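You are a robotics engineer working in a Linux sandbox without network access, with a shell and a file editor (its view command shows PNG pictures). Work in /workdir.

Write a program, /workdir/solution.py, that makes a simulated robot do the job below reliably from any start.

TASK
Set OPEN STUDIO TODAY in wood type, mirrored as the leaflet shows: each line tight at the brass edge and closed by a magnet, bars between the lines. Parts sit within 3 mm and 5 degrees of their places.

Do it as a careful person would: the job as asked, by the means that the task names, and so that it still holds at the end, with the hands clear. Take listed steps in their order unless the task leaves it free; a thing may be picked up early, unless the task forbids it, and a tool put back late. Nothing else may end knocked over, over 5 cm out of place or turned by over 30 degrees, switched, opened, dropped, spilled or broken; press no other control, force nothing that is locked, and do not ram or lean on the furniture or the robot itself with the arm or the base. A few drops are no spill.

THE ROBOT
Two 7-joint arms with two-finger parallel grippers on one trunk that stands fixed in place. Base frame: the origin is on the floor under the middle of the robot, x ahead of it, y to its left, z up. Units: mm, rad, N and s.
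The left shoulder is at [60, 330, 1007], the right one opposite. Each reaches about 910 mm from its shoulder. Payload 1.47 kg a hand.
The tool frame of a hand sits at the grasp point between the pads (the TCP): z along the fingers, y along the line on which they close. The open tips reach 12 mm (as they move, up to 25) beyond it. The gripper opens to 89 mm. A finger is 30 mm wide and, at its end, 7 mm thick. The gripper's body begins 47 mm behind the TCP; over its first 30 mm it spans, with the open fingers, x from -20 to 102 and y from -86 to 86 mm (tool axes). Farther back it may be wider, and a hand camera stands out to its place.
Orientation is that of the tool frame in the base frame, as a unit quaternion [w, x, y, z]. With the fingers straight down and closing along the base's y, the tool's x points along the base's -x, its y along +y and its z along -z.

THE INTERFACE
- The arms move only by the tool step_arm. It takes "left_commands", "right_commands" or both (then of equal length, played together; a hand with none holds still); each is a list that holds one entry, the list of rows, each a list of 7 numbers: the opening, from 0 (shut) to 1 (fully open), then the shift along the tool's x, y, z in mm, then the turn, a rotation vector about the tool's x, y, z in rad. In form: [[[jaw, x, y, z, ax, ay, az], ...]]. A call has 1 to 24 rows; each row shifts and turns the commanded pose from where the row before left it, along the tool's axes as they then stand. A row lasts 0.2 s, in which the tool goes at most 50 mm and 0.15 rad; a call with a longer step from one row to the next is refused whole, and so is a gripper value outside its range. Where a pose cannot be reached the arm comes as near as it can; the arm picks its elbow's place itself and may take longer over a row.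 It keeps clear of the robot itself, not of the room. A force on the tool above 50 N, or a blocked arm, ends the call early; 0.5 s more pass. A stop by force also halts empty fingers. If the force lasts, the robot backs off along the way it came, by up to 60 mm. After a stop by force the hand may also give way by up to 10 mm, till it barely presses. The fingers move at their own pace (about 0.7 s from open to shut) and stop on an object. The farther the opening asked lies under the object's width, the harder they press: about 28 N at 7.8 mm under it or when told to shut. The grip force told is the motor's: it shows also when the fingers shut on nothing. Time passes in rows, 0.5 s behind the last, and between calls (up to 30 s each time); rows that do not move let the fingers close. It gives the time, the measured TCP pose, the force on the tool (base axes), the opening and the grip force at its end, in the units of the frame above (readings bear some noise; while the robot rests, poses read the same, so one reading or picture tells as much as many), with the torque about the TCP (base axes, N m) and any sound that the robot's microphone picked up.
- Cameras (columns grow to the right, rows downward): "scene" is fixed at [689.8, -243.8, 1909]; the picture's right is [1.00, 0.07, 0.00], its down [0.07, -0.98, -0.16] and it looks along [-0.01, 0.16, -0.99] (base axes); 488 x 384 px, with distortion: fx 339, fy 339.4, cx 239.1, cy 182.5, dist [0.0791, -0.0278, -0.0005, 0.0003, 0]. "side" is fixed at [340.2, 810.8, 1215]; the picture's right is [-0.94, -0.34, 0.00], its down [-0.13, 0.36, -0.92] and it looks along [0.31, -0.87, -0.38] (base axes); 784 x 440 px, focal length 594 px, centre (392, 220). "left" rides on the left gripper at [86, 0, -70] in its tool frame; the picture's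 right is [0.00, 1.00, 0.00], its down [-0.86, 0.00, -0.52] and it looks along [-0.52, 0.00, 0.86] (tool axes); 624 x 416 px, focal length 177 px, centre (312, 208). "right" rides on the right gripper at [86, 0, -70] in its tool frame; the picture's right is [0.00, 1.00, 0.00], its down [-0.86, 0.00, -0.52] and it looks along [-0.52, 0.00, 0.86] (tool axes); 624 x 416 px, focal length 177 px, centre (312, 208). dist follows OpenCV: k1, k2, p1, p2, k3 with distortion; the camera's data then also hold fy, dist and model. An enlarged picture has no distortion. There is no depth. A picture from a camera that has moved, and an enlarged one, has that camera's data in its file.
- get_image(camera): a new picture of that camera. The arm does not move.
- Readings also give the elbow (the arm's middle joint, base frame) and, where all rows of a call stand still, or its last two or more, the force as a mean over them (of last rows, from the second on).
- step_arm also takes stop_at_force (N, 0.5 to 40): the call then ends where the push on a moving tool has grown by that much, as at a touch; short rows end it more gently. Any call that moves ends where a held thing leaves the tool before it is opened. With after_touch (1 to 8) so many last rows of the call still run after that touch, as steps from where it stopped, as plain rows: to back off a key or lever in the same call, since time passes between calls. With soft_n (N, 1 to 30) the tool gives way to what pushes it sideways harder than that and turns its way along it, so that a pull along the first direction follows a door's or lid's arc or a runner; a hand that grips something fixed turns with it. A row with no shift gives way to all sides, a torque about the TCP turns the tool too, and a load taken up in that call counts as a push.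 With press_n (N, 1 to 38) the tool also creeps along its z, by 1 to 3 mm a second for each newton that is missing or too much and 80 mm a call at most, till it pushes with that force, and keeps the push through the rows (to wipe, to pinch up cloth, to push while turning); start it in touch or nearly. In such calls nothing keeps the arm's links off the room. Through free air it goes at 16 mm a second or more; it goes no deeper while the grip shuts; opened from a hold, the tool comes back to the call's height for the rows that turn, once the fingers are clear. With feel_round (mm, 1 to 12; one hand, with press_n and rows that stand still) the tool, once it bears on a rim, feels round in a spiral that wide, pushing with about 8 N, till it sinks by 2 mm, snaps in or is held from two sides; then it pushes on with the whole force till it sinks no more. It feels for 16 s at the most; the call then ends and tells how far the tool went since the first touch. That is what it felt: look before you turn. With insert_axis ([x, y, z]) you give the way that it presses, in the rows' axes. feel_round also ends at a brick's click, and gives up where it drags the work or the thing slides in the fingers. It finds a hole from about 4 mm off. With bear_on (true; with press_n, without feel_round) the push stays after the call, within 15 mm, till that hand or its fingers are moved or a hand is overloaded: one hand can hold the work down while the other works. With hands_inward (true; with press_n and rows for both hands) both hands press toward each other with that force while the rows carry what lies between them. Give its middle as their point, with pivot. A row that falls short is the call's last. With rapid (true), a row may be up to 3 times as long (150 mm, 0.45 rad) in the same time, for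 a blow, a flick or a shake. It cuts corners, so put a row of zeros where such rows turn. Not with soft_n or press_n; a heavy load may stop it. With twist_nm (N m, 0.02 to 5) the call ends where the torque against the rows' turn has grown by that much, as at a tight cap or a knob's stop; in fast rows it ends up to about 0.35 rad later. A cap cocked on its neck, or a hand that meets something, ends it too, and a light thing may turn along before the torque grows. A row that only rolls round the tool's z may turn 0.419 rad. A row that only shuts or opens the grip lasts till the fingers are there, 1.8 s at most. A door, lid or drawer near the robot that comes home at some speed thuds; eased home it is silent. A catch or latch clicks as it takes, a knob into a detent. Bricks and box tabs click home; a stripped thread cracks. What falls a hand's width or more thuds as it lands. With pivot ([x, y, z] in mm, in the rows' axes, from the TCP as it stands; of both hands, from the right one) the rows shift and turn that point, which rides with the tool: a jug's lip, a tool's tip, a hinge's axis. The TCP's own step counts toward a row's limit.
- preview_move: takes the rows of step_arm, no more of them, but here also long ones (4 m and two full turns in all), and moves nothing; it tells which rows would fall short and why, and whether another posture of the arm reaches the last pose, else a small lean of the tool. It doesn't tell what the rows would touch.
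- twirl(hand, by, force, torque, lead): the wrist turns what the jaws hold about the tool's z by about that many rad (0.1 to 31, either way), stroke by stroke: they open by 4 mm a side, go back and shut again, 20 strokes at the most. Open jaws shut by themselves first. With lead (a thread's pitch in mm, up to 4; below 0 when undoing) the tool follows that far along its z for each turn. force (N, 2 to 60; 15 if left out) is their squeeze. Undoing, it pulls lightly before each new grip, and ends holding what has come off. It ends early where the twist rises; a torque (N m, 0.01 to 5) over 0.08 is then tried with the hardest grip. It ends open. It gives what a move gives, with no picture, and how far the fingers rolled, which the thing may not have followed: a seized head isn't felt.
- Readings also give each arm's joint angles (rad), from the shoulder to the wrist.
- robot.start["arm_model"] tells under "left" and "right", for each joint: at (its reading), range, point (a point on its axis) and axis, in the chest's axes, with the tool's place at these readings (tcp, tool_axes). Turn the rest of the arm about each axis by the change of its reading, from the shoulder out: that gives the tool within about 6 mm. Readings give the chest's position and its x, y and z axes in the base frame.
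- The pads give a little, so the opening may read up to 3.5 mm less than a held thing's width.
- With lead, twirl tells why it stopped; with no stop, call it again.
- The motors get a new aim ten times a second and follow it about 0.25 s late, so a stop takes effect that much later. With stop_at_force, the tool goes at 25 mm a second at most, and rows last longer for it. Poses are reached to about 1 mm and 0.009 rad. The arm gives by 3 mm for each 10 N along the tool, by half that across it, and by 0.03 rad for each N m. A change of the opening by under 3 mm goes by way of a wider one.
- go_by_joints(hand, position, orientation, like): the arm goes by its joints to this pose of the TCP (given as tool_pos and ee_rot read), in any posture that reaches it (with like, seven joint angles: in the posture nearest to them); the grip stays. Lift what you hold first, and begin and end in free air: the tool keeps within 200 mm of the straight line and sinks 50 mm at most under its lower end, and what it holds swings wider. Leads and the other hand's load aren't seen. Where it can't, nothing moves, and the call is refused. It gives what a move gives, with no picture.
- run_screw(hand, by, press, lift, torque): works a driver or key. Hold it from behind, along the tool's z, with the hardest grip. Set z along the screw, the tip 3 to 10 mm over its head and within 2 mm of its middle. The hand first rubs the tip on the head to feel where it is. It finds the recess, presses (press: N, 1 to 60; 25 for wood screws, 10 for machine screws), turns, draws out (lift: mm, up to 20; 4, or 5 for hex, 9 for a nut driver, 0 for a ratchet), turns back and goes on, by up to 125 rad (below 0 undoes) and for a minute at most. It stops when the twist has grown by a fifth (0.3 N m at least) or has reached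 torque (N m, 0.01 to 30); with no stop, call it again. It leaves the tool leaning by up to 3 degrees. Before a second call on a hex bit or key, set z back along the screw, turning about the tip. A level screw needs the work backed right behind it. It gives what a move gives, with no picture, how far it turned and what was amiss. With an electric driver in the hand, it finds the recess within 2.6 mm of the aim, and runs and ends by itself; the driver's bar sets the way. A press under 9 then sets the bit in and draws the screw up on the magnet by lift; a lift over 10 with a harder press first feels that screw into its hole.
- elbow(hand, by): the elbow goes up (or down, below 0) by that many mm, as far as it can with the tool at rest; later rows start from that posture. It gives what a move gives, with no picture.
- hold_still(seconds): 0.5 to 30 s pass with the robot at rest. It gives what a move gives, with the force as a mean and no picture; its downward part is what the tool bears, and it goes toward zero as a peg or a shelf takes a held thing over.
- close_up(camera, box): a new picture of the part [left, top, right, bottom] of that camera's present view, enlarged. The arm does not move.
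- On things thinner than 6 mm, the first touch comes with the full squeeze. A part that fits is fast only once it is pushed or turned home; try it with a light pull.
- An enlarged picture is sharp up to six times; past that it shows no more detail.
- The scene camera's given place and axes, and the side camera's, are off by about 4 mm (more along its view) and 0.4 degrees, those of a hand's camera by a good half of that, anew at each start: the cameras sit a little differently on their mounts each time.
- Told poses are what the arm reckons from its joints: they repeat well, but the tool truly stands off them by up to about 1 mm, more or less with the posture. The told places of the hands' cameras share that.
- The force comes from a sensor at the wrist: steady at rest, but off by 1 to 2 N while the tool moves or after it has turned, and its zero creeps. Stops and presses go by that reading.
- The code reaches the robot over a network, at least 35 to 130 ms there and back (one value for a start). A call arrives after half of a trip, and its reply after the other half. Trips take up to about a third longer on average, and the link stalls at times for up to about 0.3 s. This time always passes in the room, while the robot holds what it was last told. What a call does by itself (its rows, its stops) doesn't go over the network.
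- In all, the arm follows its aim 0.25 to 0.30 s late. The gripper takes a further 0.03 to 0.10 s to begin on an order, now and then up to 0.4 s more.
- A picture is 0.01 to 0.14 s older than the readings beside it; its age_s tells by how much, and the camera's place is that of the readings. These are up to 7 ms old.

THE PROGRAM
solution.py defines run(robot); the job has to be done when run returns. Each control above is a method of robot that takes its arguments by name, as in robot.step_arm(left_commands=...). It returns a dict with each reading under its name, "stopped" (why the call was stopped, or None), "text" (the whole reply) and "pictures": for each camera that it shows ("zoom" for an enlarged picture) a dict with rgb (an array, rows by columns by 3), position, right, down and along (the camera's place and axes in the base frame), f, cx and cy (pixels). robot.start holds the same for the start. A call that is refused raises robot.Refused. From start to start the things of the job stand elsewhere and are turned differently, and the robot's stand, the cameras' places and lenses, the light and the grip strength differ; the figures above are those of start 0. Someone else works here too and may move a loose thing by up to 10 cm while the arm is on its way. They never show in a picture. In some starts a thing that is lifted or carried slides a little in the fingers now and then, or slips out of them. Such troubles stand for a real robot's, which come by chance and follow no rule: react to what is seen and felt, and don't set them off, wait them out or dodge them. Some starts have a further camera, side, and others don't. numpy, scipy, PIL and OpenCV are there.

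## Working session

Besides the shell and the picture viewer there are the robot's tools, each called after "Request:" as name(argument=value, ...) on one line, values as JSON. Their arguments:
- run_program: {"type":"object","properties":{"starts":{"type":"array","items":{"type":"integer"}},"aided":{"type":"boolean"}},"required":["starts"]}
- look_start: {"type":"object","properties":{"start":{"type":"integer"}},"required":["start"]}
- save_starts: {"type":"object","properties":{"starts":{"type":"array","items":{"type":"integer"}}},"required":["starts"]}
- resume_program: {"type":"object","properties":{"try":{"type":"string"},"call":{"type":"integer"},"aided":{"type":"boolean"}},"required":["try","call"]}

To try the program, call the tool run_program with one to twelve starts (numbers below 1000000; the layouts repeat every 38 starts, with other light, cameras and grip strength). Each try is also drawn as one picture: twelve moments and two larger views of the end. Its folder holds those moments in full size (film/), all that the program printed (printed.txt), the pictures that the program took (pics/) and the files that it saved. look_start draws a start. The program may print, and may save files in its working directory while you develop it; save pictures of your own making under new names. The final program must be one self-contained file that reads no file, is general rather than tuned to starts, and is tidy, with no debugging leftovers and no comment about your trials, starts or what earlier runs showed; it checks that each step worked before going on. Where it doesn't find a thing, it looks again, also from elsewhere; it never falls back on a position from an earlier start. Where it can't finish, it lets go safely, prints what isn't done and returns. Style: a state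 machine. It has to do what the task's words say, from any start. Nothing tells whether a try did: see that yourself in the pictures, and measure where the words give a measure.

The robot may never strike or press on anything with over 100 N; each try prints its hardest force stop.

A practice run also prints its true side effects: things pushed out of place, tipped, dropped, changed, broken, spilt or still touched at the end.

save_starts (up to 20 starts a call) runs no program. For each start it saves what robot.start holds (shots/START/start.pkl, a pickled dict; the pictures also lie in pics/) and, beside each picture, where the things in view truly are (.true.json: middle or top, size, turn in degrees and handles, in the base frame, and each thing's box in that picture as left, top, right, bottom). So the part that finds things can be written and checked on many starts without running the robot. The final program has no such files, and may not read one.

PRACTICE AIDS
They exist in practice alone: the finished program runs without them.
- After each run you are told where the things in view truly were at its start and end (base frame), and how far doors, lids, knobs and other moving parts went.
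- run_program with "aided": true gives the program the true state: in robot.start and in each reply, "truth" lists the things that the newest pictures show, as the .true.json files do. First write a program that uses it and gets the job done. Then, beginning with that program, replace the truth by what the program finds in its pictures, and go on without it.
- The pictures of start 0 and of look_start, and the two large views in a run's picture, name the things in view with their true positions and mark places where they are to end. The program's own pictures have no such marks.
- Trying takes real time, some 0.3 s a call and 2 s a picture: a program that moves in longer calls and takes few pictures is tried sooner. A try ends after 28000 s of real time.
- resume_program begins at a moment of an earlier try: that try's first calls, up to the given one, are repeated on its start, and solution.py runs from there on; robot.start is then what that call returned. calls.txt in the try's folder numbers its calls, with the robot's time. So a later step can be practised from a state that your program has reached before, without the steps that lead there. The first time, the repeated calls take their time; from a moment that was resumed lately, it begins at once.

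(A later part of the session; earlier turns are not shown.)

```bash
cd /workdir && cat src/80_job.py
```

```text
# --------------------------------------------------------------------------- the job

OVERVIEWS = tuple(product((520, 680, 360), (-70, 90, -230)))
STATIONS = ((35, 170), (35, 380), (35, -170), (35, -380))
ENTRY_GAP = 4.0
CARRY_HEIGHT, HOVER = 32.0, 1.8
ATTEMPTS_PER_SLOT = 14


class Compositor:
    """The job as a state machine: each state does one step, checks it, and returns the state to go on with."""

    def __init__(self, robot):
        JOB[:] = [self]  # DBG
        self.arms = [Arm(robot, "right"), Arm(robot, "left")]
        self.arm = None
        self.overviews = self.places_to_look()
        self.slots = leaflet_order()
        self.parts, self.leaflet = [], []
        self.setbacks, self.attempts = Setbacks(), Counter()
        self.slot = self.part = self.transfer = self.planner = self.lost_at = None
        self.surveys = self.inspections = 0

    # ---- what is known

    def occupants(self):
        """The parts that sit in their slots; in a line they count only as far as it is unbroken from the brass."""
        seated, broken = {}, set()
        for slot in self.slots:
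            part = next((part for part in self.parts if slot.holds(part)), None)
            if part and slot.line not in broken:
                seated[slot] = part
            elif slot.line is not None:
                broken.add(slot.line)
        return seated

    def loose_parts(self):
        seated = self.occupants().values()
        return [part for part in self.parts if part not in seated]

    def strays(self):
        """The loose parts in the chase, in the order in which they can be taken out."""
        inside = [part for part in self.loose_parts() if in_chase(part.place)]
        return sorted(inside, key=lambda part: -part.place @ [0, 1, 30])

    def boxes(self, but=None):
        return [part.box for part in self.parts if part is not but]

    def boxes_near(self, spot, but=None):
        """What may hide a part at a spot, or blend with it."""
        reach = 40 + (BAR if but is None else but.kind).high.max()
        return [part.box for part in self.parts
                if part is not but and np.linalg.norm(part.place - spot) < reach + part.kind.high.max()]

    def terrain(self, but=None):
        return Terrain(self.boxes(but) + self.leaflet)

    def planner_for(self, part):
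        clear_of_lines = [other.box for other in self.parts
                          if other is not part and channel_of(other.kind, other.T) is None]
        return Planner(self.arms, self.terrain(part), Terrain(clear_of_lines + self.leaflet), self.setbacks)

    def entries(self, slot):
        """The poses at which a part is lowered into its line, a little way off its neighbour."""
        if slot.line is None:
            return slot.poses
        lags = [other.offset(part)[1] for other, part in self.occupants().items() if other.line == slot.line]
        return [shifted(T, (ENTRY_GAP + max([0.0] + lags)) * Y) for T in slot.poses]

    # ---- moving and looking

    def use(self, arm):
        """Gives one arm the press to itself; False if the other cannot make way."""
        if self.arm not in (arm, None) and not self.park():
            return False
        self.arm = arm
        return True

    def route(self, start, goal, load=None):
        """The stops on the lowest way on which the working hand, and the points of its load, pass over everything."""
        arm, terrain = self.arm, self.terrain(None if load is None else self.part)
        points = hand_points(round(max(arm.opening, arm.jaw * FULL_OPENING)))
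        points = points if load is None else np.vstack([points, load])
        for level in min(start[2, 3], goal[2, 3]) + np.arange(0, 300, 10):
            ends = [shifted(T, max(0.0, level - T[2, 3]) * Z) for T in (start, goal)]
            if all(terrain.headroom(apply(T, points), 10) > 10 for T in ends[:1] + arm.path(*ends, 20)):
                break
        return ends + [goal]

    def travel(self, goal, load=None, onward=()):
        """Takes the working hand to a pose, provided that it can get there and through the onward stops."""
        stops = self.route(self.arm.aim, goal, load)
        return self.arm.can_follow(*stops, *onward) and self.arm.move(*stops, rest=3)

    def reach(self, goal, load=None, onward=()):
        """Travels to a pose; if need be, the arm first takes up another posture at its rest pose."""
        arm, arm.stopped = self.arm, None
        for posture in (ELBOW_OUT, ELBOW_UP):
            if self.travel(goal, load, onward):
                return True
            if arm.stopped or not self.park(load):
                return False
            arm.swing_to_rest(posture)
        return self.travel(goal, load, onward)

    def park(self, load=None):
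        """Takes the working hand to its rest pose, by another way where the straight one is barred."""
        arm = self.arm
        if arm.resting or self.travel(arm.rest_pose, load):
            return True
        for share, lift in ((0.5, 0), (0.25, 40), (0.0, 100)):
            way = (arm.rest_pose - arm.aim)[:3, 3]
            if self.travel(shifted(arm.aim, share * way + lift * Z), load) and self.travel(arm.rest_pose, load):
                return True
        return arm.aim[2, 3] > 130 and any(arm.swing_to_rest(posture) for posture in (ELBOW_OUT, ELBOW_UP))

    def look_at(self, spot, reach, **choices):
        """Brings a hand's camera over a spot; False if neither gets there."""
        terrain = self.terrain()
        arms = sorted(self.arms, key=lambda arm: np.linalg.norm(spot - arm.shoulder) - 60 * (arm is self.arm))
        for go, count, arm in [(self.travel, 6, arms[0]), (self.reach, 1, arms[0]), (self.reach, 3, arms[1])]:
            for T in islice(lookouts(arm, terrain, spot, reach, **choices), count):
                arm.open_on_the_way(FULL_OPENING)
                if self.use(arm) and go(T):
                    return True
        return False

    def anchor(self):
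        """Sets the working arm's frame anew by the chase, which is under its camera."""
        views = [self.arm.view_of(CHASE_CORNERS, 3)]
        for end in (-1, 1):
            rim = corners((-CHASE_INNER[0], -end * BRASS_Y, 0), (CHASE_INNER[0], end * CHASE_OUTER[1], WALL_HEIGHT))
            if views[0].contains(views[0].project(rim.mean(0))) and views[0].scale_at(rim.mean(0)) < 1.6:
                views.append(self.arm.view_of(rim, 3))
        T, fit = fit_chase_closely(views, self.boxes())
        log("  anchor", T[:3, 3].round(2), round(heading(T[:3, 0]), 2), round(fit.support, 2), fit.count, len(views))  # DBG
        if fit.support > 0.45 and fit.count > 60:
            self.arm.adopt(T)

    def review(self):
        """Measures all that is set; False if no camera gets over the chase."""
        seated = self.occupants()
        if not self.look_at(np.zeros(3), 230):
            return False
        self.anchor()
        for line in range(len(LINES)):
            members = [part for slot, part in seated.items() if slot.line == line]
            if members:
                self.measure(members)
        return True

    def scan(self, spot, radius):
        """Recognises the parts that plainly stand round a spot, from where the camera is; gives the doubtful spots."""
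        wide, views, doubtful = self.arm.wide_view(), [], []
        for material in ("brown", "red", "wood"):
            margin = 20 + max(np.linalg.norm(kind.high) for kind in KINDS[material])
            tried = []
            while True:
                seed = next((seed for seed, _ in self.unexplained(wide, material)
                             if np.linalg.norm((seed - spot)[:2]) < radius and on_desk(seed, self.surveys)
                             and all(np.linalg.norm(seed - other) > 4 for other in tried)), None)
                if seed is None:
                    break
                tried.append(seed)
                frame = seed + corners((-margin, -margin, 0), (margin, margin, 0))
                view = next((view for view in views if view.contains(view.project(frame)).all()
                             and (material == "brown" or view.scale_at(seed) > 2)), None)
                if view is None:
                    view = self.arm.view_of(seed, margin + 25)
                    views.append(view)
                part = self.identify(view, material, seed)
                if is_plain(part):
                    self.parts.append(part)
                else:
                    doubtful.append((material, seed))
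        return doubtful

    def trusted(self, material=None):
        return [part for part in self.parts if not part.doubted and material in (None, part.kind.material)]

    def fresh(self, view, material, parts):
        """The pixels of a material's colour that neither the parts nor the press and the hand account for."""
        known = covered(view, chase_boxes()[5::2] + self.leaflet + view.finger_boxes(), 2.5)
        for other in KINDS:
            shown = covered(view, [part.box for part in parts if part.kind.material == other], 2.5)
            known |= shown if other == material else shown & view.mask(other, DEEP_SHADE)
        return view.mask(material) & ~known

    def unexplained(self, view, material):
        """The patches of a material's colour that no trusted part accounts for."""
        return blobs(view, self.fresh(view, material, self.trusted()), LEAST_AREA[material])

    def missing(self, material):
        """The kinds of a material of which not all parts are found."""
        lacking = Counter(slot.kind for slot in self.slots) - Counter(part.kind for part in self.parts)
        return [kind for kind in lacking if kind.material == material]

    def is_new(self, part):
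        return part is not None and all(np.linalg.norm(part.place - other.place) > 11 for other in self.parts)

    def identify(self, view, material, spot):
        """The unknown bar or upright part that a view shows at a spot, or None."""
        near = next((blob for blob in self.unexplained(view, material) if np.linalg.norm(blob[0] - spot) < 35), None)
        if near is None:
            return None
        unknown = covered(view, view.finger_boxes() + [part.box for part in self.trusted()], 0.5)
        guesses = (bar_guesses(view, *near) if material == "brown"
                   else upright_guesses(view, KINDS[material], *near, unknown))
        part = best_of((refined(view, kind, T, self.boxes_near(spot)) for kind, T in guesses), LIKELY)
        note(part, material, spot, 1)  # DBG
        return part if self.is_new(part) else None

    def make_out(self, views, material, spot, likely):
        """The missing part that views from several sides show at a spot, however it lies; or None."""
        others = self.boxes_near(spot)
        parts = [triangulated(views, likely.kind, likely.T, others)] if likely else []
        fresh = [self.fresh(view, material, self.parts) for view in views]
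        hull = Hull(views, material, spot, fresh, others, self.terrain())
        for kind in self.missing(material):
            if all(part.match < SURE or not part.upright for part in parts):
                parts += [triangulated(views, kind, T, others) for T in hull.guesses(kind)]
        note(best_of(parts, SEEN), material, spot, len(views), [round(p.match, 2) for p in parts])  # DBG
        return best_of(filter(self.is_new, parts), SEEN)

    def study(self, material, spot):
        """The part at a spot, as seen from above and, unless it plainly stands upright, from the sides; or None.

        A magnet that lies foot up may show no red from above.
        """
        views, part = [], None
        if self.look_at(spot, 200):
            views.append(self.arm.view_of(spot, 130 if material == "brown" else 65))
            seeds = [seed for seed, _ in self.unexplained(views[0], material) if np.linalg.norm(seed - spot) < 35]
            if seeds:
                spot, part = seeds[0], self.identify(views[0], material, seeds[0])
            elif material != "red" or any(np.linalg.norm(other.place - spot) < 35 for other in self.trusted(material)):
                return None
        if material == "brown" or is_plain(part):
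            return part
        for rolls in ((60, 90, 30), (-60, -90, -30), (150, -150, 0)):
            if self.look_at(spot, 230, leans=(55, 40), rolls=rolls):
                views.append(self.arm.view_of(spot, 55))
        return self.make_out(views, material, spot, part) or part if views[1:] else part

    def resolve(self, doubtful):
        """Takes a closer look at the unexplained spots, as long as parts are missing."""
        seen = []
        for material, spot in doubtful:
            known = [part.place for part in self.trusted(material)]
            if all(np.linalg.norm(spot - other) > 16 for other in known + seen):
                seen.append(spot)
                while self.missing(material) and (part := self.study(material, spot)):
                    self.parts.append(part)

    # ---- the states

    def stow(self):
        """Takes both hands to their rest poses, from which the way to the press is open."""
        self.arm = None
        for arm in self.arms:
            arm.adopt(arm.base)
            arm.lens = Lens()
            arm.move(shifted(arm.aim, max(0.0, WORK_HEIGHT + 290 - arm.aim[2, 3]) * Z), rest=0)
            arm.move(arm.rest_pose)
            if not arm.swing_to_rest(ELBOW_OUT) and not arm.swing_to_rest(ELBOW_UP) and not arm.resting:
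                print("The {} arm cannot make way, and nothing is set.".format(arm.side))
                return None
        return self.find_press

    def find_press(self):
        """Looks for the chase from above, from one place after another; each guess is checked in a close-up."""
        right = self.arm = self.arms[0]
        for x, y in self.overviews:
            spot = np.array([x, y, WORK_HEIGHT])
            above = tool_down(heading(spot - right.shoulder) + 150)
            right.move(pose(above, (np.clip(x - 40, 330, 600), y, WORK_HEIGHT + 300)), rest=3)
            overview = right.view_of(spot + corners((-160, -160, 0), (160, 160, 0)), 0)
            for guess in chase_guesses(overview, WORK_HEIGHT, 4):
                T, fit = fit_chase_coarsely(right.view_of(apply(guess, CHASE_CORNERS), 10), guess)
                log("press", x, y, T[:3, 3].round(1), round(fit.support, 2), fit.count)  # DBG
                if fit.support > 0.55 and fit.count > 300:
                    for arm in self.arms:
                        arm.adopt(pose(T[:3, :3], (*T[:2, 3], WORK_HEIGHT)))
                    return self.calibrate
        print("The chase was not found, and nothing is set.")
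        return None

    def places_to_look(self):
        """Where the chase is sought: where the scene camera seems to show it, then all over the desk."""
        for guess in chase_guesses(self.arms[0].scene_view(), WORK_HEIGHT, 2):
            if 200 < guess[0, 3] < 800 and abs(guess[1, 3]) < 400:
                yield guess[:2, 3]
< truncated lines 295-479 >
...f.stumbled(mishap)
        self.arm.move(shifted(self.arm.aim, 15 * Z), step=5, rest=0)
        return self.carry

    def take_hold(self):
        """Lowers the fingers round the part and shuts them; if that fails, draws back and tells why."""
        _, arm, grip, gap, _ = self.transfer
        tool = grip.at(self.part.T)
        arm.open_on_the_way(grip.span + 2 * gap)
        arm.move(tool @ BACK_OFF, rest=0)
        if arm.feel(tool, 5, 4) and distance(arm.tool, tool) > 2.5:
            arm.move(tool @ BACK_OFF, rest=0)
            return "the fingers met something"
        arm.set_opening(0)
        log("  shut", round(arm.opening, 1), "of", grip.width, (arm.tool - tool)[:3, 3].round(1), arm.force.round(1))  # DBG
        if not self.holding():
            arm.set_opening(max(grip.span, arm.opening) + 2 * gap)
            arm.move(tool @ BACK_OFF, rest=0)
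            return "the grip was not the part's width"
        self.part.T = tool @ inverse(grip.tool)
        self.transfer = self.transfer._replace(grip=Grip(grip.tool, grip.width))
        return None

    @property
    def load(self):
        """Points on the part as it is to be held, in the tool's frame."""
        return apply(inverse(self.transfer.grip.tool), self.part.kind.body.points[::3])

    def holding(self):
        return -4.5 < self.arm.opening - self.transfer.grip.width < 1.5

    def carry(self):
        """Takes the part over its goal."""
        _, arm, grip, _, goal = self.transfer
        tool = goal @ grip.tool
        if test_drop(self): return self.dropped()  # DBG
        arrived = self.holding() and self.reach(shifted(tool, CARRY_HEIGHT * Z), self.load, [tool])
        if not self.holding() or not arrived and arm.stopped and "force" not in arm.stopped:
            arm.play([arm.aim] * 3)
            if not self.holding():
                return self.dropped()
        if not arrived:
            return self.put_back
        return self.set_in if in_chase(goal[:3, 3]) else self.put_down

    def put_back(self):
        """Returns a part that cannot be set as it is held, and has a look at where it was to go."""
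        self.setbacks.add(self.arm, self.part.T @ self.transfer.grip.tool)
        if self.set_down(self.part.T):
            self.lost_at = self.transfer.goal[:3, 3]
            return self.search
        return self.dropped()

    def put_down(self):
        """Sets the part down on the bed; looks at it if it was tipped, and at the chase if it came from there."""
        origin, goal = self.part.place, self.transfer.goal
        if not self.set_down(goal):
            return self.dropped()
        tipped = np.abs(goal[2, :3]).max() < 0.99
        self.lost_at = goal[:3, 3] if tipped else origin
        return self.search if tipped or in_chase(origin) else self.choose

    def set_down(self, T):
        """Lowers the held part till it touches, near the pose T, and lets go; False if it is gone from the fingers."""
        arm, tool = self.arm, T @ self.transfer.grip.tool
        if distance(arm.aim, shifted(tool, CARRY_HEIGHT * Z)) > 3:
            self.reach(shifted(tool, CARRY_HEIGHT * Z), self.load)
        if arm.feel(shifted(tool, 7 * Z), 5, 5):
            arm.feel(shifted(tool, 7 * Z), 6, 2.5)
        if arm.tool[2, 3] < tool[2, 3] + 9:
            arm.feel(shifted(tool, -4 * Z), 3, 1.5)
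        log("  down", (arm.tool - tool)[:3, 3].round(1), arm.force.round(1))  # DBG
        if not self.holding():
            return False
        self.part.T = pose(levelled(T), T[:3, 3])
        self.let_go(4.0)
        return True

    def let_go(self, gap):
        self.arm.set_opening(self.transfer.grip.width + 2 * gap)
        self.arm.move(shifted(self.arm.aim, 15 * Z), step=7.5, rest=0)
        self.arm.move(shifted(self.arm.aim, 25 * Z), rest=3)

    def in_hand(self):
        """Where the held part truly is in the tool's frame, or None."""
        arm, kind = self.arm, self.part.kind
        expected = arm.tool @ inverse(self.transfer.grip.tool)
        view, others = arm.view_of(kind.corners(expected), 8), self.boxes_near(expected[:3, 3], self.part)
        seen = held_part(view, kind, expected, others)
        log("  in hand", round(seen.match, 2), (seen.place - expected[:3, 3]).round(2), np.degrees(rotation_vector(seen.T[:3, :3] @ expected[:3, :3].T)).round(2))  # DBG
        if seen.match < PLAUSIBLE:
            return None
        self.transfer = self.transfer._replace(grip=Grip(inverse(seen.T) @ arm.tool, self.transfer.grip.width))
        return seen.T

    def set_in(self):
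        """Lowers the part into its channel or notches, and pushes a letter or magnet tight toward the brass."""
        arm, slot, origin = self.arm, self.slot, self.part.T
        for across, back in ((0.0, 0), (0.6, 3), (-0.6, 3), (1.2, 6), (-1.2, 6)):
            self.part.T = arm.tool @ inverse(self.transfer.grip.tool)
            self.anchor()
            self.part.T = origin
            if self.in_hand() is None:
                return self.put_back if self.holding() else self.dropped()
            tool = shifted(self.transfer.goal @ self.transfer.grip.tool, (across, back * (slot.line is not None), 0))
            tips = apply(tool, hand_points(round(arm.opening)))[:, 2].min()
            drop = max(0.3, 1.0 - tips) if slot.line is None else max(HOVER, WALL_HEIGHT + 0.8 - tips)
            if drop > 7 or arm.slack(shifted(tool, 15 * Z)) < 2:
                return self.put_back
            self.lower(tool, drop)
            log("  lowered", (arm.tool - tool)[:3, 3].round(2), "drop %.1f" % drop, arm.force.round(1), bool(arm.stopped))  # DBG
            if not self.holding():
                return self.dropped()
            height = arm.tool[2, 3] - tool[2, 3]
            if height < drop + 3:
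                break
            arm.move(shifted(tool, CARRY_HEIGHT * Z), step=10, rest=3)
            if back > 3 and height > WALL_HEIGHT + 4:
                return self.put_back
        else:
            return self.put_back
        return self.seat

    def lower(self, tool, drop):
        """Goes down to `drop` over the tool pose, trimming the arm's drift on the way; ends early at a touch."""
        arm = self.arm
        arm.move(shifted(tool, 27 * Z), rest=0)
        for height, trim in ((WALL_HEIGHT + 7, 1.0), (WALL_HEIGHT + 2.5, 0.6)):
            if not arm.move(shifted(tool, height * Z), step=3, rest=1, trim=trim, stop_at_force=5):
                return
            log("  above", (arm.tool - tool)[:3, 3].round(2), np.degrees(rotation_vector(arm.tool[:3, :3] @ tool[:3, :3].T)).round(2))  # DBG
        arm.play([shifted(tool, height * Z) for height in np.linspace(WALL_HEIGHT + 1.5, drop, 11)], stop_at_force=12)

    def seat(self):
        """Slides a held letter or magnet toward the brass until it bears lightly there, and lets go of the part."""
        arm, slot, grip = self.arm, self.slot, self.transfer.grip
        if slot.line is not None:
            y = slot.T[1, 3] + (self.transfer.goal[:3, :3] @ grip.tool[:3, 3])[1]
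            for force in (1.5, 2.2, 3.0):
                overshoot = 3.0 if slot.kind is MAGNET else 0.4
                arm.feel(shifted(arm.aim, (y - overshoot - arm.aim[1, 3]) * Y), force, 0.5)
                log("  pushed", round(arm.tool[1, 3] - y, 2), arm.force.round(1), bool(arm.stopped))  # DBG
                if arm.tool[1, 3] - y < 0.8:
                    break
            room = apply(arm.tool, hand_points(round(arm.opening)))[:, 2].min() - WALL_HEIGHT - 0.8
            arm.feel(shifted(arm.aim, -np.clip(room, 0.1, HOVER) * Z), 3, 0.6)
        self.part.T = pose((arm.tool @ inverse(grip.tool))[:3, :3], slot.T[:3, 3])
        self.let_go(RELEASE_GAP)
        return self.check

    def measure(self, parts):
        """Sets the poses of parts in the chase anew from one close-up, and doubts those that do not plainly show."""
        view = self.arm.view_of(np.vstack([part.kind.corners(part.T) for part in parts]), 12)
        for part in parts:
            others, best = self.boxes_near(part.place, part), None
            for lag in (0.0, 3.0, 6.0):
                seen = refined(view, part.kind, shifted(part.T, lag * Y), others, 2.5)
                best = seen if best is None or seen.match > best.match + 0.05 else best
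                if best.match >= SURE:
                    break
            log("  measured", part.kind.name, round(best.match, 2), *[(slot.offset(best).round(2), round(min(degrees_between(best.T, T) for T in slot.poses), 1), slot.holds(best)) for slot in [min(self.slots, key=lambda slot: distance(slot.T, best.T))]][0])  # DBG
            part.match, part.doubted = best.match, best.match < 0.8
            if part.match >= SEEN:
                part.T = best.T

    def check(self):
        """Looks whether the part sits in its slot, and whether a magnet has closed its line without a gap."""
        part, slot = self.part, self.slot
        self.measure([part])
        if part.match < SEEN:
            self.lost_at = part.place
            return self.search
        part.doubted = False
        dx, dy, _ = slot.offset(part)
        if part.kind is MAGNET and (dy > 1.2 or abs(dx) > 1.6) and channel_of(MAGNET, part.T) == slot.line:
            self.attempts[slot] += 1
            if self.attempts[slot] < 4:
                return self.tighten
        for place, other in self.occupants().items():
            if slot.line is not None and place.line == slot.line and slot.holds(part):
                other.T = shifted(other.T, min(0.0, max(dy, 0.0) - place.offset(other)[1]) * Y)
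        return self.choose

    def tighten(self):
        """Takes hold of the magnet where it stands, to bring it to the channel's middle and push it up to its line."""
        up, closing = Z, np.round(self.transfer.grip.tool[:3, 1])
        lean = np.degrees(np.arcsin(self.transfer.grip.tool[:3, 0] @ up))
        grip = Grip(*grip_on(MAGNET, up, closing, lean, WALL_HEIGHT + 2.5, -np.round(self.part.T[1, :3])))
        self.transfer = self.transfer._replace(grip=grip, gap=RELEASE_GAP)
        if self.take_hold():
            return self.choose
        self.arm.move(shifted(self.arm.aim, HOVER * Z - 0.7 * self.slot.offset(self.part)[0] * X), step=1)
        return self.seat

    def stumbled(self, reason):
        """Notes a setback and has another look at the place."""
        print("Trying again for {}: {}.".format(self.slot, reason))
        log("  ", self.arm.stopped, self.arm.joints)  # DBG
        self.setbacks.add(self.arm, self.transfer.grip.at(self.part.T))
        self.lost_at = self.part.place
        return self.search

    def dropped(self):
        print("Trying again for {}: the part left the fingers.".format(self.slot))
        log("  ", self.arm.stopped, self.arm.tool[:3, 3].round())  # DBG
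        self.parts.remove(self.part)
        self.lost_at = self.arm.tool[:3, 3].copy()
        self.arm.move(shifted(self.arm.aim, 30 * Z), rest=0)
        return self.search

    def inspect(self):
        """Measures the whole forme once more; whatever is off goes back to being chosen."""
        self.inspections += 1
        before = len(self.occupants())
        if not self.review() or self.inspections > 3:
            return self.finish
        if len(self.occupants()) == before and all(part.match >= SEEN for part in self.occupants().values()):
            return self.finish
        self.lost_at = np.zeros(3)
        return self.search

    def finish(self):
        """Takes the hands clear and tells what is not done."""
        self.park()
        seated = self.occupants()
        missing = [str(slot) for slot in self.slots if slot not in seated]
        print("Not set: " + ", ".join(missing) + "." if missing else "All three lines are set and closed.")
        return None


def on_desk(spot, surveys):
    """Whether a spot lies in the stretch of desk that is searched; it grows from survey to survey."""
    extra = 50 * min(surveys, 2)
    return -150 < spot[0] < 215 + extra and abs(spot[1]) < 485 + extra


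DROPS, TUMBLES, WALL, RNG = 0.0, 0.6, 0.0, np.random.default_rng()  # DBG
def test_drop(J):  # DBG
    _, arm, grip, _, goal = J.transfer  # DBG
    if not (in_chase(goal[:3, 3]) and J.holding() and J.attempts[J.slot] < 2): return False  # DBG
    if J.part.kind is BAR and RNG.random() < WALL:  # DBG
        T = shifted(J.part.T, (0, np.sign(J.part.place[1]) * 117.5 - J.part.place[1], 17))  # DBG
        if not arm.move(shifted(arm.aim, 5 * Z), T @ grip.tool): return False  # DBG
        arm.set_opening(grip.width + 8); log("  TEST DROP at wall"); return True  # DBG
    if RNG.random() >= DROPS * (4 if J.part.kind.name == 'I' else 1): return False  # DBG
    stops = J.route(arm.aim, shifted(goal @ grip.tool, CARRY_HEIGHT * Z), J.load)  # DBG
    way = arm.path(stops[0], stops[1], 8)  # DBG
    k = max(0, len(way) - 1 - int(RNG.uniform(0, 7)))  # DBG
    if J.part.kind is not BAR and RNG.random() < TUMBLES:  # DBG
        for axis, angle in RNG.permutation([(1, 55), (1, -55), (1, 55), (1, -55), (0, 50), (0, -50)]):  # DBG
            middle = pose(p=inverse(grip.tool)[:3, 3])  # DBG
            tilted = shifted(way[k] @ middle @ pose(turn(np.eye(3)[axis], angle)) @ inverse(middle), 12 * Z)  # DBG
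            if arm.strain(tilted) < 2 and J.terrain(J.part).admits(tilted, 70, 5, 5) and arm.can_follow(stops[0], shifted(way[k], 12 * Z), tilted):  # DBG
                if not arm.move(stops[0], shifted(way[k], 12 * Z), tilted): return False  # DBG
                arm.set_opening(grip.width + 25); arm.move(tilted @ BACK_OFF, shifted(way[k], 50 * Z), rest=0)  # DBG
                log("  TEST TUMBLE", J.part.kind.name, (way[k] @ inverse(grip.tool))[:3, 3].round(), axis, angle); return True  # DBG
    if not (arm.can_follow(stops[0], way[k]) and arm.move(stops[0], way[k], rest=0)): return False  # DBG
    arm.open_on_the_way(grip.width + 20); arm.play(way[k:k + 4] + [way[min(k + 3, len(way) - 1)]] * 2)  # DBG
    log("  TEST DROP", J.part.kind.name, (way[k] @ inverse(grip.tool))[:3, 3].round()); return True  # DBG
JOB, CALLS = [], [0, __import__("time").time()]  # DBG
def log(*words):  # DBG
    open("log.txt", "a").write("%d %4.0f " % (CALLS[0], __import__("time").time() - CALLS[1]) + " ".join(map(str, words)) + "\n")  # DBG
def note(best, material, spot, n, more=""):  # DBG
    if best: log("  found", best, round(best.match, 2), "z %.1f yaw %.0f" % (best.place[2], heading(best.T[:3, 0])), best.T[2, :3].round(2), n, more)  # DBG
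    else: log("  nothing", material, spot.round(), n, more)  # DBG
class Counted:  # DBG
    def __init__(self, robot): self.robot, self.start, self.Refused = robot, robot.start, robot.Refused  # DBG
    def __getattr__(self, name): CALLS[0] += 1; return getattr(self.robot, name)  # DBG


def run(robot):
    robot = Counted(robot); np.set_printoptions(suppress=True)  # DBG
    state = Compositor(robot).stow
    while state is not None:
        state = state()
```

```bash
cd /workdir && sed -n 292,482p src/80_job.py
```

```text
        for guess in chase_guesses(self.arms[0].scene_view(), WORK_HEIGHT, 2):
            if 200 < guess[0, 3] < 800 and abs(guess[1, 3]) < 400:
                yield guess[:2, 3]
        yield from OVERVIEWS

    def calibrate(self):
        """Calibrates both hands' cameras on the chase, and notes where the leaflet stands."""
        for arm in self.arms:
            if not (self.use(arm) and any(map(self.calibrate_camera, (150, 180))) and self.touch_floor()):
                return self.stow
        if self.look_at(np.array([90.0, 0, 0]), 380):
            self.leaflet = leaflet_boxes(self.arm.wide_view())
            log("leaflet", self.leaflet[:1] and self.leaflet[0][1:])  # DBG
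        return self.survey

    def calibrate_camera(self, height):
        """Finds how the camera truly sits on the hand, from views of the chase at several rolls."""
        arm, views = self.arm, []
        out = -arm.shoulder * [1, 1, 0]
        spot = out / np.linalg.norm(out) * min(0.0, 670 - np.linalg.norm(out)) + height * Z
        sense = 1 if arm.side == "right" else -1
        for roll, shift in ((140, 0), (50, 0), (-40, 0), (-130, 0), (-130, np.array([-40, -50 * sense, -40]))):
            arm.move(pose(tool_down(heading(out) + sense * roll), spot + shift), rest=4)
            views.append(arm.view_of(CHASE_CORNERS, 5))
        balance_white(views, np.eye(4))
        T, fit = calibrate_lens(views, np.eye(4))
        log("lens", arm.side, fit.x[0, :3].round(1), (fit.x[0, 3:] * 1000).round(1), fit.x[1, :3].round(1), (fit.x[1, 3:] * 1000).round(1), round(fit.support, 2), arm.lens.gain.round(2))  # DBG
        arm.adopt(T)
        return fit.support > 0.5

    def touch_floor(self):
        """Ties the height that the camera sees to the finger tips, by a light touch on the chase's floor."""
        arm = self.arm
        spot = np.array([-50.0, np.sign(arm.shoulder[1]) * 55, tip_reach(30)])
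        poses = (pose(tool_down(0, lean), spot) for lean in (0, 10, 20, 30))
        T = next((T for T in poses if arm.strain(T) < np.inf), None)
        if T is None:
            return False
        arm.open_on_the_way(30)
        arm.move(shifted(T, 70 * Z), shifted(T, 22 * Z))
        arm.feel(shifted(T, 12 * Z), 3, 4)
        touched = arm.feel(shifted(T, -15 * Z), 3, 1.2)
        floor = apply(arm.tool, hand_points(round(arm.opening)))[:, 2].min()
        log("touch", touched, round(floor, 2), arm.force.round(1), round(arm.opening, 1))  # DBG
        arm.open_on_the_way(FULL_OPENING)
        arm.move(shifted(arm.aim, 90 * Z), rest=0)
        if touched:
            arm.lens.offset = inverse(CAMERA_IN_TOOL) @ pose(p=-floor * Z) @ CAMERA_IN_TOOL @ arm.lens.offset
            arm.adopt(pose(p=floor * Z))
        return touched

    def survey(self):
        """Finds all loose parts; each later survey looks from other places and farther out."""
        self.parts = list(self.occupants().values())
        stations = [np.array([x, y, 0.0]) for x, y in STATIONS]
        if self.surveys:
            stretch, shift = [1, 1 + 0.15 * self.surveys, 1], (-1) ** self.surveys * 50 * X
            stations = [np.zeros(3)] + [station * stretch + shift for station in stations]
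        doubtful = []
        for station in stations:
            if self.look_at(station, 300):
                doubtful += self.scan(station, 200 + 40 * self.surveys)
        self.resolve(doubtful)
        self.surveys += 1
        log("survey:", sorted(part.kind.name for part in self.parts))  # DBG
        return self.choose

    def search(self):
        """Looks anew at everything round the spot where a part was lost.

        A set part that does not show is kept in mind as long as a stray one may cover it.
        """
        spot = self.lost_at * [1, 1, 0]
        forgotten = [part for part in self.loose_parts() if np.linalg.norm((part.place - spot)[:2]) < 130]
        self.parts = [part for part in self.parts if part not in forgotten]
        if abs(spot[1]) < CHASE_OUTER[1] + 60:
            self.review()
        doubtful = self.scan(spot, 175) if self.look_at(spot, 300) else []
        self.resolve(doubtful + [(part.kind.material, part.place) for part in forgotten if not part.upright])
        unseen = [part for part in self.parts if part.match < SEEN and part.doubted]
        if unseen and not self.strays():
            self.parts = [part for part in self.parts if part not in unseen]
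            self.lost_at = unseen[0].place
            return self.search
        return self.choose

    def choose(self):
        """Picks the next slot in the leaflet's order, and the transfer that brings it nearer to being filled."""
        seated = self.occupants()
        stuck = {slot.line for slot in self.slots if slot not in seated and self.attempts[slot] > ATTEMPTS_PER_SLOT}
        self.slot = next((slot for slot in self.slots if slot not in seated and slot.line not in stuck), None)
        if self.slot is None or None in stuck:
            return self.inspect
        self.attempts[self.slot] += 1
        usable = [part for part in self.loose_parts() if part.kind is self.slot.kind]
        wanted = self.strays()[:1] or [part for part in usable if part.upright] or usable[:1]
        if not wanted:
            if self.surveys > 5:
                self.attempts[self.slot] += ATTEMPTS_PER_SLOT
                return self.choose
            return self.survey
        plan = next(filter(None, self.plans(wanted)), None)
        if plan:
            self.part, self.planner, self.transfer = plan
            log(str(self.slot), "<-", self.part, self.transfer.arm.side, "cost %.1f gap %.1f" % (self.transfer.cost, self.transfer.gap), "to", self.transfer.goal[:3, 3].round(), "lean", round(np.degrees(np.arccos(min(1, -self.transfer.grip.at(self.part.T)[2, 2])))), "skew", round(heading(self.transfer.grip.skew[:, 0])), "w", self.transfer.grip.width, self.transfer.goal[2, :3].round(1))  # DBG
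            return self.approach
        self.attempts[self.slot] += 3
        self.lost_at = wanted[0].place
        log("no plan for", wanted[0])  # DBG
        return self.search

    def plans(self, wanted):
        """Plans as (part, planner, transfer) or None: to take a wanted part, to clear room round it, to drag it."""
        def onward(planner, part):
            if not part.upright:
                return planner.to_upright(part)
            if part.kind is self.slot.kind and len(self.strays()) <= 1:
                return planner.to_slot(part, self.entries(self.slot))
            return aside(planner, part)

        def aside(planner, part):
            return planner.aside(part.kind, part.T)

        def best(parts, method):
            options = [(part, planner, method(planner, part)) for part in parts for planner in [self.planner_for(part)]]
            return min((option for option in options if option[2]), default=None,
                       key=lambda option: option[2].cost + 0.3 * (option[2].arm is not self.arm))

        leaning = in_chase(wanted[0].place) and tilt_of(wanted[0].T) > 5
        for method in (Planner.extract, onward) if leaning else (onward, Planner.extract):
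            yield best(wanted, method)
        for part in sorted(self.loose_parts(), key=lambda part: distance(part.T, wanted[0].T)):
            if part not in wanted and distance(part.T, wanted[0].T) < 75:
                yield best([part], aside)
        yield best(wanted, Planner.drag)

    def approach(self):
        """Goes over the part and makes sure that it is still there."""
        part, (_, arm, grip, gap, goal) = self.part, self.transfer
        if not self.use(arm):
            return self.finish
        arm.open_on_the_way(grip.span + 2 * gap)
        tool, last = grip.at(part.T), goal @ grip.tool
        onward = [tool] + self.route(shifted(tool, 15 * Z), shifted(last, CARRY_HEIGHT * Z), self.load) + [last]
        if not self.reach(shifted(tool @ BACK_OFF, 15 * Z), onward=onward):
            if arm.stopped:
                return self.stumbled("the way to the part was blocked")
            self.setbacks.add(arm, tool)
            return self.choose
        view = arm.view_of(part.kind.corners(part.T), 10)
        seen = seen_again(view, part, self.boxes_near(part.place, part))
        log("  hover", round(seen.match, 2), (seen.place - part.place).round(1), round(degrees_between(seen.T, part.T), 1), "z %.1f" % seen.place[2])  # DBG
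        if seen.match < (0.8 if part.upright else 0.5):
            self.parts.remove(part)
            again = self.identify(view, part.kind.material, part.place)
            if again and again.match > max(0.8, seen.match + 0.03):
                self.parts.append(again)
                return self.choose
            self.parts.append(part)
            if seen.match < max(PLAUSIBLE, 0.8 - 0.1 * self.attempts[self.slot]):
                return self.stumbled("the part is not where it was")
        shift, part.T = distance(seen.T, part.T), seen.T
        room, costs = self.planner.pick(part.kind, part.T, grip)
        if shift > 15 or costs[self.arms.index(arm)] == np.inf:
            return self.choose
        self.transfer = self.transfer._replace(gap=min(room, gap))
        return self.grasp if grip.width else self.drag

    def drag(self):
        """Slides the part to a freer place, with the shut fingers pressing lightly on its top."""
        _, arm, grip, _, goal = self.transfer
        tool = grip.at(self.part.T)
        self.setbacks.add(arm, tool)
        arm.open_on_the_way(0)
        arm.move(shifted(tool, 8 * Z), step=10)
        if arm.feel(shifted(tool, -5 * Z), 3, 1.2):
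            pressed = shifted(arm.aim, -1.5 * Z)
            arm.move(pressed, shifted(pressed, (goal - self.part.T)[:3, 3]), step=4, rest=0, stop_at_force=20)
            log("  dragged", (arm.tool - tool)[:3, 3].round(1), arm.force.round(1), arm.stopped)  # DBG
        arm.move(shifted(arm.aim, 30 * Z), step=10, rest=0)
        self.lost_at = goal[:3, 3]
        return self.search

    def grasp(self):
        """Takes hold of the part and lifts it."""
        mishap = self.take_hold()
        if mishap:
            return self.stumbled(mishap)
        self.arm.move(shifted(self.arm.aim, 15 * Z), step=5, rest=0)
        return self.carry
```

```bash
cd /workdir && cat src/10_head.py && cut -c1-200 src/15_type.py && cat src/45_parts.py; ls runs | tail -20; ls runs/022_start37 runs/022_start37/film
```

```text
"""Sets OPEN STUDIO TODAY in wood type, in the order that the leaflet shows.

Lengths are in mm. The press's frame has its origin in the middle of the chase's floor, its x toward
the first line and its y away from the brass edge. A part's frame has its origin in the part's middle,
its z toward the face and its y toward the head of the letter, or along a bar or magnet.
"""
from collections import Counter, namedtuple
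from functools import lru_cache
from itertools import islice, product

import cv2
import numpy as np
from scipy.spatial.transform import Rotation

LINES = ("OPEN", "STUDIO", "TODAY")

# The press: a chase with a channel for each line, on a steel bed that lies on the desk.
WORK_HEIGHT = 762.0
BED_Z, DESK_Z = -4.0, -12.0
BED_HALF = (112.0, 355.0)
WALL_HEIGHT, CHAMFER = 12.0, 1.0
CHASE_INNER, CHASE_OUTER = (78.75, 100.0), (90.75, 106.0)
BRASS_Y = -92.0
PITCH = 58.5
TEETH = ((-78.75, -38.5), (-20.0, 20.0), (38.5, 78.75))
LEAFLET_SLOPE, LEAFLET_HEIGHT = 1.5, 260.0

# The hands.
FULL_OPENING = 89.0
PAD_HALF_WIDTH, PAD_THICKNESS = 15.0, 7.0
TIP_REACH = ((0, 22, 33, 44, 55, 67, 78, 89), (24.3, 24.8, 24.4, 23.4, 21.7, 19.1, 16.0, 12.1))
CAMERA_IN_TOOL = np.array([[0.0, -0.8562, -0.5166, 86.0],
                           [1.0, 0.0, 0.0, 0.0],
                           [0.0, -0.5166, 0.8562, -70.0],
                           [0.0, 0.0, 0.0, 1.0]])
SHOULDERS = {"left": np.array([60.0, 330.0, 1007.0]), "right": np.array([60.0, -330.0, 1007.0])}
ARM_SPAN, WRIST_BACK, WRIST_ASIDE = 649.0, 247.0, 76.0
ELBOW_OUT, ELBOW_UP = (-2.4, 0.85, 2.3, 2.27, -0.6, 1.55, 1.3), (-0.5, -0.45, 0.0, 2.3, 0.0, 1.3, 0.7)

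# The type: each block's width and the outlines of its raised, mirrored letter as x, y, x, y, ...
RELIEF, UNDERSIZE = 3.0, 0.2
TYPE = {
    "O": (26,
          (-2, 18.3, -5.9, 17.5, -8.8, 15.5, -10.7, 12.3, -11.4, 7.8, -11.4, -7.7, -10.6, -12.3, -8.6, -15.3, -5.8,
           -17.3, -2, -18.3, 2, -18.3, 5.8, -17.4, 8.7, -15.4, 10.7, -12.3, 11.4, -7.8, 11.4, 7.7, 10.6, 12.3, 8.7,
           15.4, 5.9, 17.4, 2, 18.3),
          (1.3, 14.1, 3.2, 13, 4.2, 10.1, 4.1, -10, 3.2, -13, 1.2, -14.1, -1.3, -14.1, -3.2, -13.2, -4.1, -10.2, -4.2,
           10.1, -3.2, 13, -1.2, 14.1)),
    "P": (23,
          (9.9, 18.4, 1, 18.3, -3, 17.7, -6.5, 15.9, -8.9, 12.8, -9.9, 8.5, -9.8, 2.4, -8, -2.8, -4.9, -5.6, -1, -6.8,
           3.4, -7.2, 3.5, -18.3, 9.9, -18.2),
          (3.5, -3.1, -0.1, -2.7, -2.4, -0.6, -3.2, 3.3, -3.2, 10, -2.1, 13, 0, 14.2, 3.4, 14.4)),
    "E": (20,
          (-8.4, 13.9, 1.8, 14, 1.8, 3, -6.2, 3, -6.2, -1.4, 1.8, -1.4, 1.8, -14, -8.4, -14, -8.4, -18.4, 8.5, -18.3,
           8.4, 18.4, -8.4, 18.3)),
    "N": (28,
          (-12.3, -18.4, -6.3, -18.3, 6.4, 5.5, 5.7, -4.1, 5.7, -18.2, 12.4, -18.2, 12.3, 18.3, 6.3, 18.3, -6.1, -5.8,
           -5.6, 2.9, -5.5, 18.3, -12.3, 18.3)),
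    "S": (22,
          (-3.9, 6.5, -3.7, 10.7, -2.6, 13.2, -0.5, 14.2, 2.1, 13.8, 3.5, 11.9, 3.2, 9.2, 1.3, 6.4, -6.1, -2.4, -8.7,
           -6.3, -9.4, -10.5, -8.4, -14.4, -5.7, -17, -2, -18.3, 2.3, -18.3, 6.2, -17.1, 8.5, -14.6, 9.4, -11.2, 8.8,
           -6.6, 4.3, -6.5, 3.9, -11.4, 2.4, -13.6, 0, -14.2, -2.5, -13.5, -3.4, -11.3, -2.9, -8.5, -0.9, -5.5, 5.7,
           2, 8.4, 5.9, 9.3, 10.5, 8, 14.7, 5.2, 17.3, 1.6, 18.4, -2.6, 18.3, -5.8, 17.1, -8, 14.9, -9.1, 11.4, -8.4,
           6.5)),
    "T": (21,
          (-8.9, 14, -2.8, 14, -2.8, -18.4, 2.9, -18.3, 2.9, 14, 8.9, 14.1, 8.9, 18.4, -8.9, 18.3)),
    "U": (27,
          (4.4, 18.4, 4.4, -9.6, 3.6, -12.8, 1.3, -14, -1.3, -14, -3.5, -12.8, -4.4, -9.6, -4.4, 18.3, -11.8, 18.4,
           -11.9, -8.1, -11, -12.7, -8.6, -15.8, -5.4, -17.6, -1.8, -18.3, 1.8, -18.2, 5.4, -17.6, 8.7, -15.9, 11,
           -12.8, 11.9, -8.1, 11.8, 18.4)),
    "D": (25,
          (10.9, 18.3, 1, 18.3, -3.3, 17.7, -7, 15.9, -9.7, 12.5, -10.8, 7.1, -10.8, -7.1, -9.8, -12.5, -7.1, -16.1,
           -3.3, -17.8, 1, -18.3, 10.9, -18.3),
          (4.1, -14.2, 0.3, -14, -2.4, -12.9, -3.7, -9, -3.6, 9.1, -2.4, 12.8, 0.3, 14.1, 4, 14.1)),
    "I": (13,
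          (-3.9, -18.5, 3.9, -18.5, 3.9, 18.5, -3.9, 18.5)),
    "A": (29,
          (-12.9, -18.4, -5.8, -18.3, -4.4, -11.8, 4.4, -11.8, 5.7, -18.3, 12.8, -18.3, 4, 18.4, -4, 18.2),
          (0, 10.9, 3.6, -7.5, -3.7, -7.8)),
    "Y": (24,
          (-2.9, -5.3, -2.9, -18.3, 2.9, -18.3, 2.9, -5.5, 10.3, 18.4, 4.6, 18.4, 0, 0.3, -4.7, 18.4, -10.3, 18.4)),
}


# --------------------------------------------------------------------------- the parts

class Kind:
    """The shape and looks of one kind of part: a box, with a raised letter on it if it is type."""

    edge_floor = 4.0

    def __init__(self, name, size, material, tint, outlines=(), foot=0.0, rounding=0.0):
        self.name, self.size, self.material, self.tint = name, np.array(size, float), material, tint
        self.low, self.high = -self.size / 2, self.size / 2
        self.outlines = [np.reshape(outline, (-1, 2)).astype(float) for outline in outlines]
        self.body_low, self.body_high = self.low + [0, 0, foot], self.high.copy()
        self.reversible = name in ("bar", "magnet", "O", "I", "N", "S")
        if self.outlines:
            self.body_high[2] -= RELIEF
            sides = [(a, b) for outline in self.outlines for a, b in zip(outline, np.roll(outline, -1, 0))]
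            points = [along(a, b, 1.3) for a, b in sides]
            tangents = np.vstack([np.tile((b - a) / np.linalg.norm(b - a), (len(p), 1))
                                  for (a, b), p in zip(sides, points)])
            self.ink = Edges(*(np.pad(array, ((0, 0), (0, 1)))
                               for array in (np.vstack(points), tangents, tangents[:, ::-1] * [1, -1])))
        self.body = BoxOutline(self.body_low, self.body_high, max(1.3, self.size[1] / 50), 1.0, rounding)
        self.skin, self.skin_normals = self._skin(14)

    def _skin(self, count):
        """A grid of points on each face of the body, and their normals, as long as the faces are large."""
        ticks = [np.linspace(low + 1, high - 1, count) for low, high in zip(self.body_low, self.body_high)]
        faces = [(sign * np.eye(3)[k] * np.prod(np.delete(self.size, k)),
                  list(product(*ticks[:k], [bound[k]], *ticks[k + 1:])))
                 for k in range(3) for sign, bound in ((-1, self.body_low), (1, self.body_high))]
        return np.vstack([points for _, points in faces]), np.repeat([normal for normal, _ in faces], count ** 2, 0)

    def speckles(self, count):
        """A few points on each face, their normals, and which of them are ink or steel."""
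        points, normals = self._skin(count)
        dark = (normals[:, 2] < 0) & (self.low[2] < self.body_low[2])
        for outline in self.outlines:
            dark ^= (normals[:, 2] > 0) & [cv2.pointPolygonTest(np.float32(outline), p[:2], False) > 0 for p in points]
        points[dark, 2] = np.sign(normals[dark, 2]) * self.high[2]
        return points, normals, dark

    def box(self, T):
        return T, self.low, self.high

    def corners(self, T):
        return apply(T, corners(self.low, self.high))

    def shows_foot(self, eye):
        return self.low[2] < self.body_low[2] > eye[2]

    def outline(self, view, T):
        """The outline in pixels of the part's body at pose T in the camera's frame."""
        return cv2.convexHull(view.pixels(apply(T, self.body.corners)).astype(np.float32))[:, 0]

    def draw(self, view, T, canvas, origin=(0, 0), scale=1.0):
        """Paints 1 where the part shows its material and 2 where it shows ink or a steel foot."""
        def fixed(u):
            return np.round(((u - origin + 0.5) * scale - 0.5) * 16).astype(np.int32)

        cv2.fillConvexPoly(canvas, fixed(self.outline(view, T)), 1, shift=4)
        if self.shows_foot(inverse(T)[:3, 3]):
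            foot = view.pixels(apply(T, corners(self.low, (*self.high[:2], self.body_low[2]))))
            cv2.fillConvexPoly(canvas, fixed(cv2.convexHull(np.float32(foot))[:, 0]), 2, shift=4)
        if self.outlines and inverse(T)[2, 3] > self.body_high[2]:
            for z in np.linspace(self.body_high[2], self.high[2], 3):
                shapes = [view.pixels(apply(T, np.c_[o, np.full(len(o), z)])) for o in self.outlines]
                cv2.fillPoly(canvas, [fixed(shape) for shape in shapes], 2, shift=4)
        return canvas

    def edges(self, view, T, others):
        """The edges that show at pose T in the camera's frame; wood has no outline against wood or brass."""
        eye = inverse(T)[:3, 3]
        edges = self.body.seen_from(eye, self.shows_foot(eye))
        walls = walls_near((view.camera @ T)[:3, 3])
        keep = ~hidden(view.camera[:3, 3], apply(view.camera @ T, edges.points), walls)
        if self.material != "red":
            beyond = apply(view.camera @ T, eye + 1.4 * (edges.points - edges.inward - eye))
            keep &= ~hidden(view.camera[:3, 3], beyond, list(others) + walls[5::2])
        edges = Edges(*(array[keep] for array in edges))
        if not self.outlines or eye[2] <= self.body_high[2]:
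            return edges
        ink = self.ink.points.copy()
        facing = ((eye - ink) * self.ink.inward).sum(1) > 0
        ink[:, 2] = np.where(facing, self.body_high[2], self.high[2])
        edges = Edges(*map(np.vstack, zip(edges, (ink, self.ink.tangents, self.ink.inward))))
        canvas = self.draw(view, T, np.zeros(view.rgb.shape[:2], np.uint8))
        seen = apply(T, edges.points)
        u = view.pixels(seen)
        tangent = view.pixels(seen + 0.1 * edges.tangents @ T[:3, :3].T) - u
        normal = tangent[:, ::-1] * [1, -1] / np.maximum(np.linalg.norm(tangent, axis=1), 1e-9)[:, None]
        inward = view.pixels(seen + 0.1 * edges.inward @ T[:3, :3].T) - u
        normal *= np.sign((normal * inward).sum(1))[:, None] * max(2.0, 0.45 * view.f / T[2, 3])
        inside, outside = (np.clip(np.round(u + s * normal), 0, np.array(canvas.shape[::-1]) - 1).astype(int)
                           for s in (1, -1))
        keep = (canvas[inside[:, 1], inside[:, 0]] == 1) & (canvas[outside[:, 1], outside[:, 0]] != 1)
        return Edges(*(array[keep] for array in edges))


LETTERS = {name: Kind(name, (width, 40, 23), "wood", (1.0, 0.0, -0.75), outlines)
           for name, (width, *outlines) in TYPE.items()}
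MAGNET = Kind("magnet", (24, 36, 22), "red", (1.0, -1.0, 0.0), foot=3.5, rounding=1.5)
BAR = Kind("bar", (18, 199, 12), "brown", (1.0, -0.4, -0.6), rounding=1.2)
021_start19
021_start22
021_start23
021_start26
021_start32
021_start34
021_start5
021_start6
022_start37
022_start38
022_start39
022_start40
022_start41
022_start42
022_start43
022_start44
022_start45
022_start46
022_start47
022_start48
runs/022_start37:
calls.txt
film
film.png
log.txt
pics
printed.txt
solution.py
steps.txt
views.pkl

runs/022_start37/film:
00_0s.png
01_38s.png
02_79s.png
03_123s.png
04_174s.png
05_244s.png
06_305s.png
07_424s.png
08_585s.png
09_724s.png
10_848s.png
11_972s.png
```

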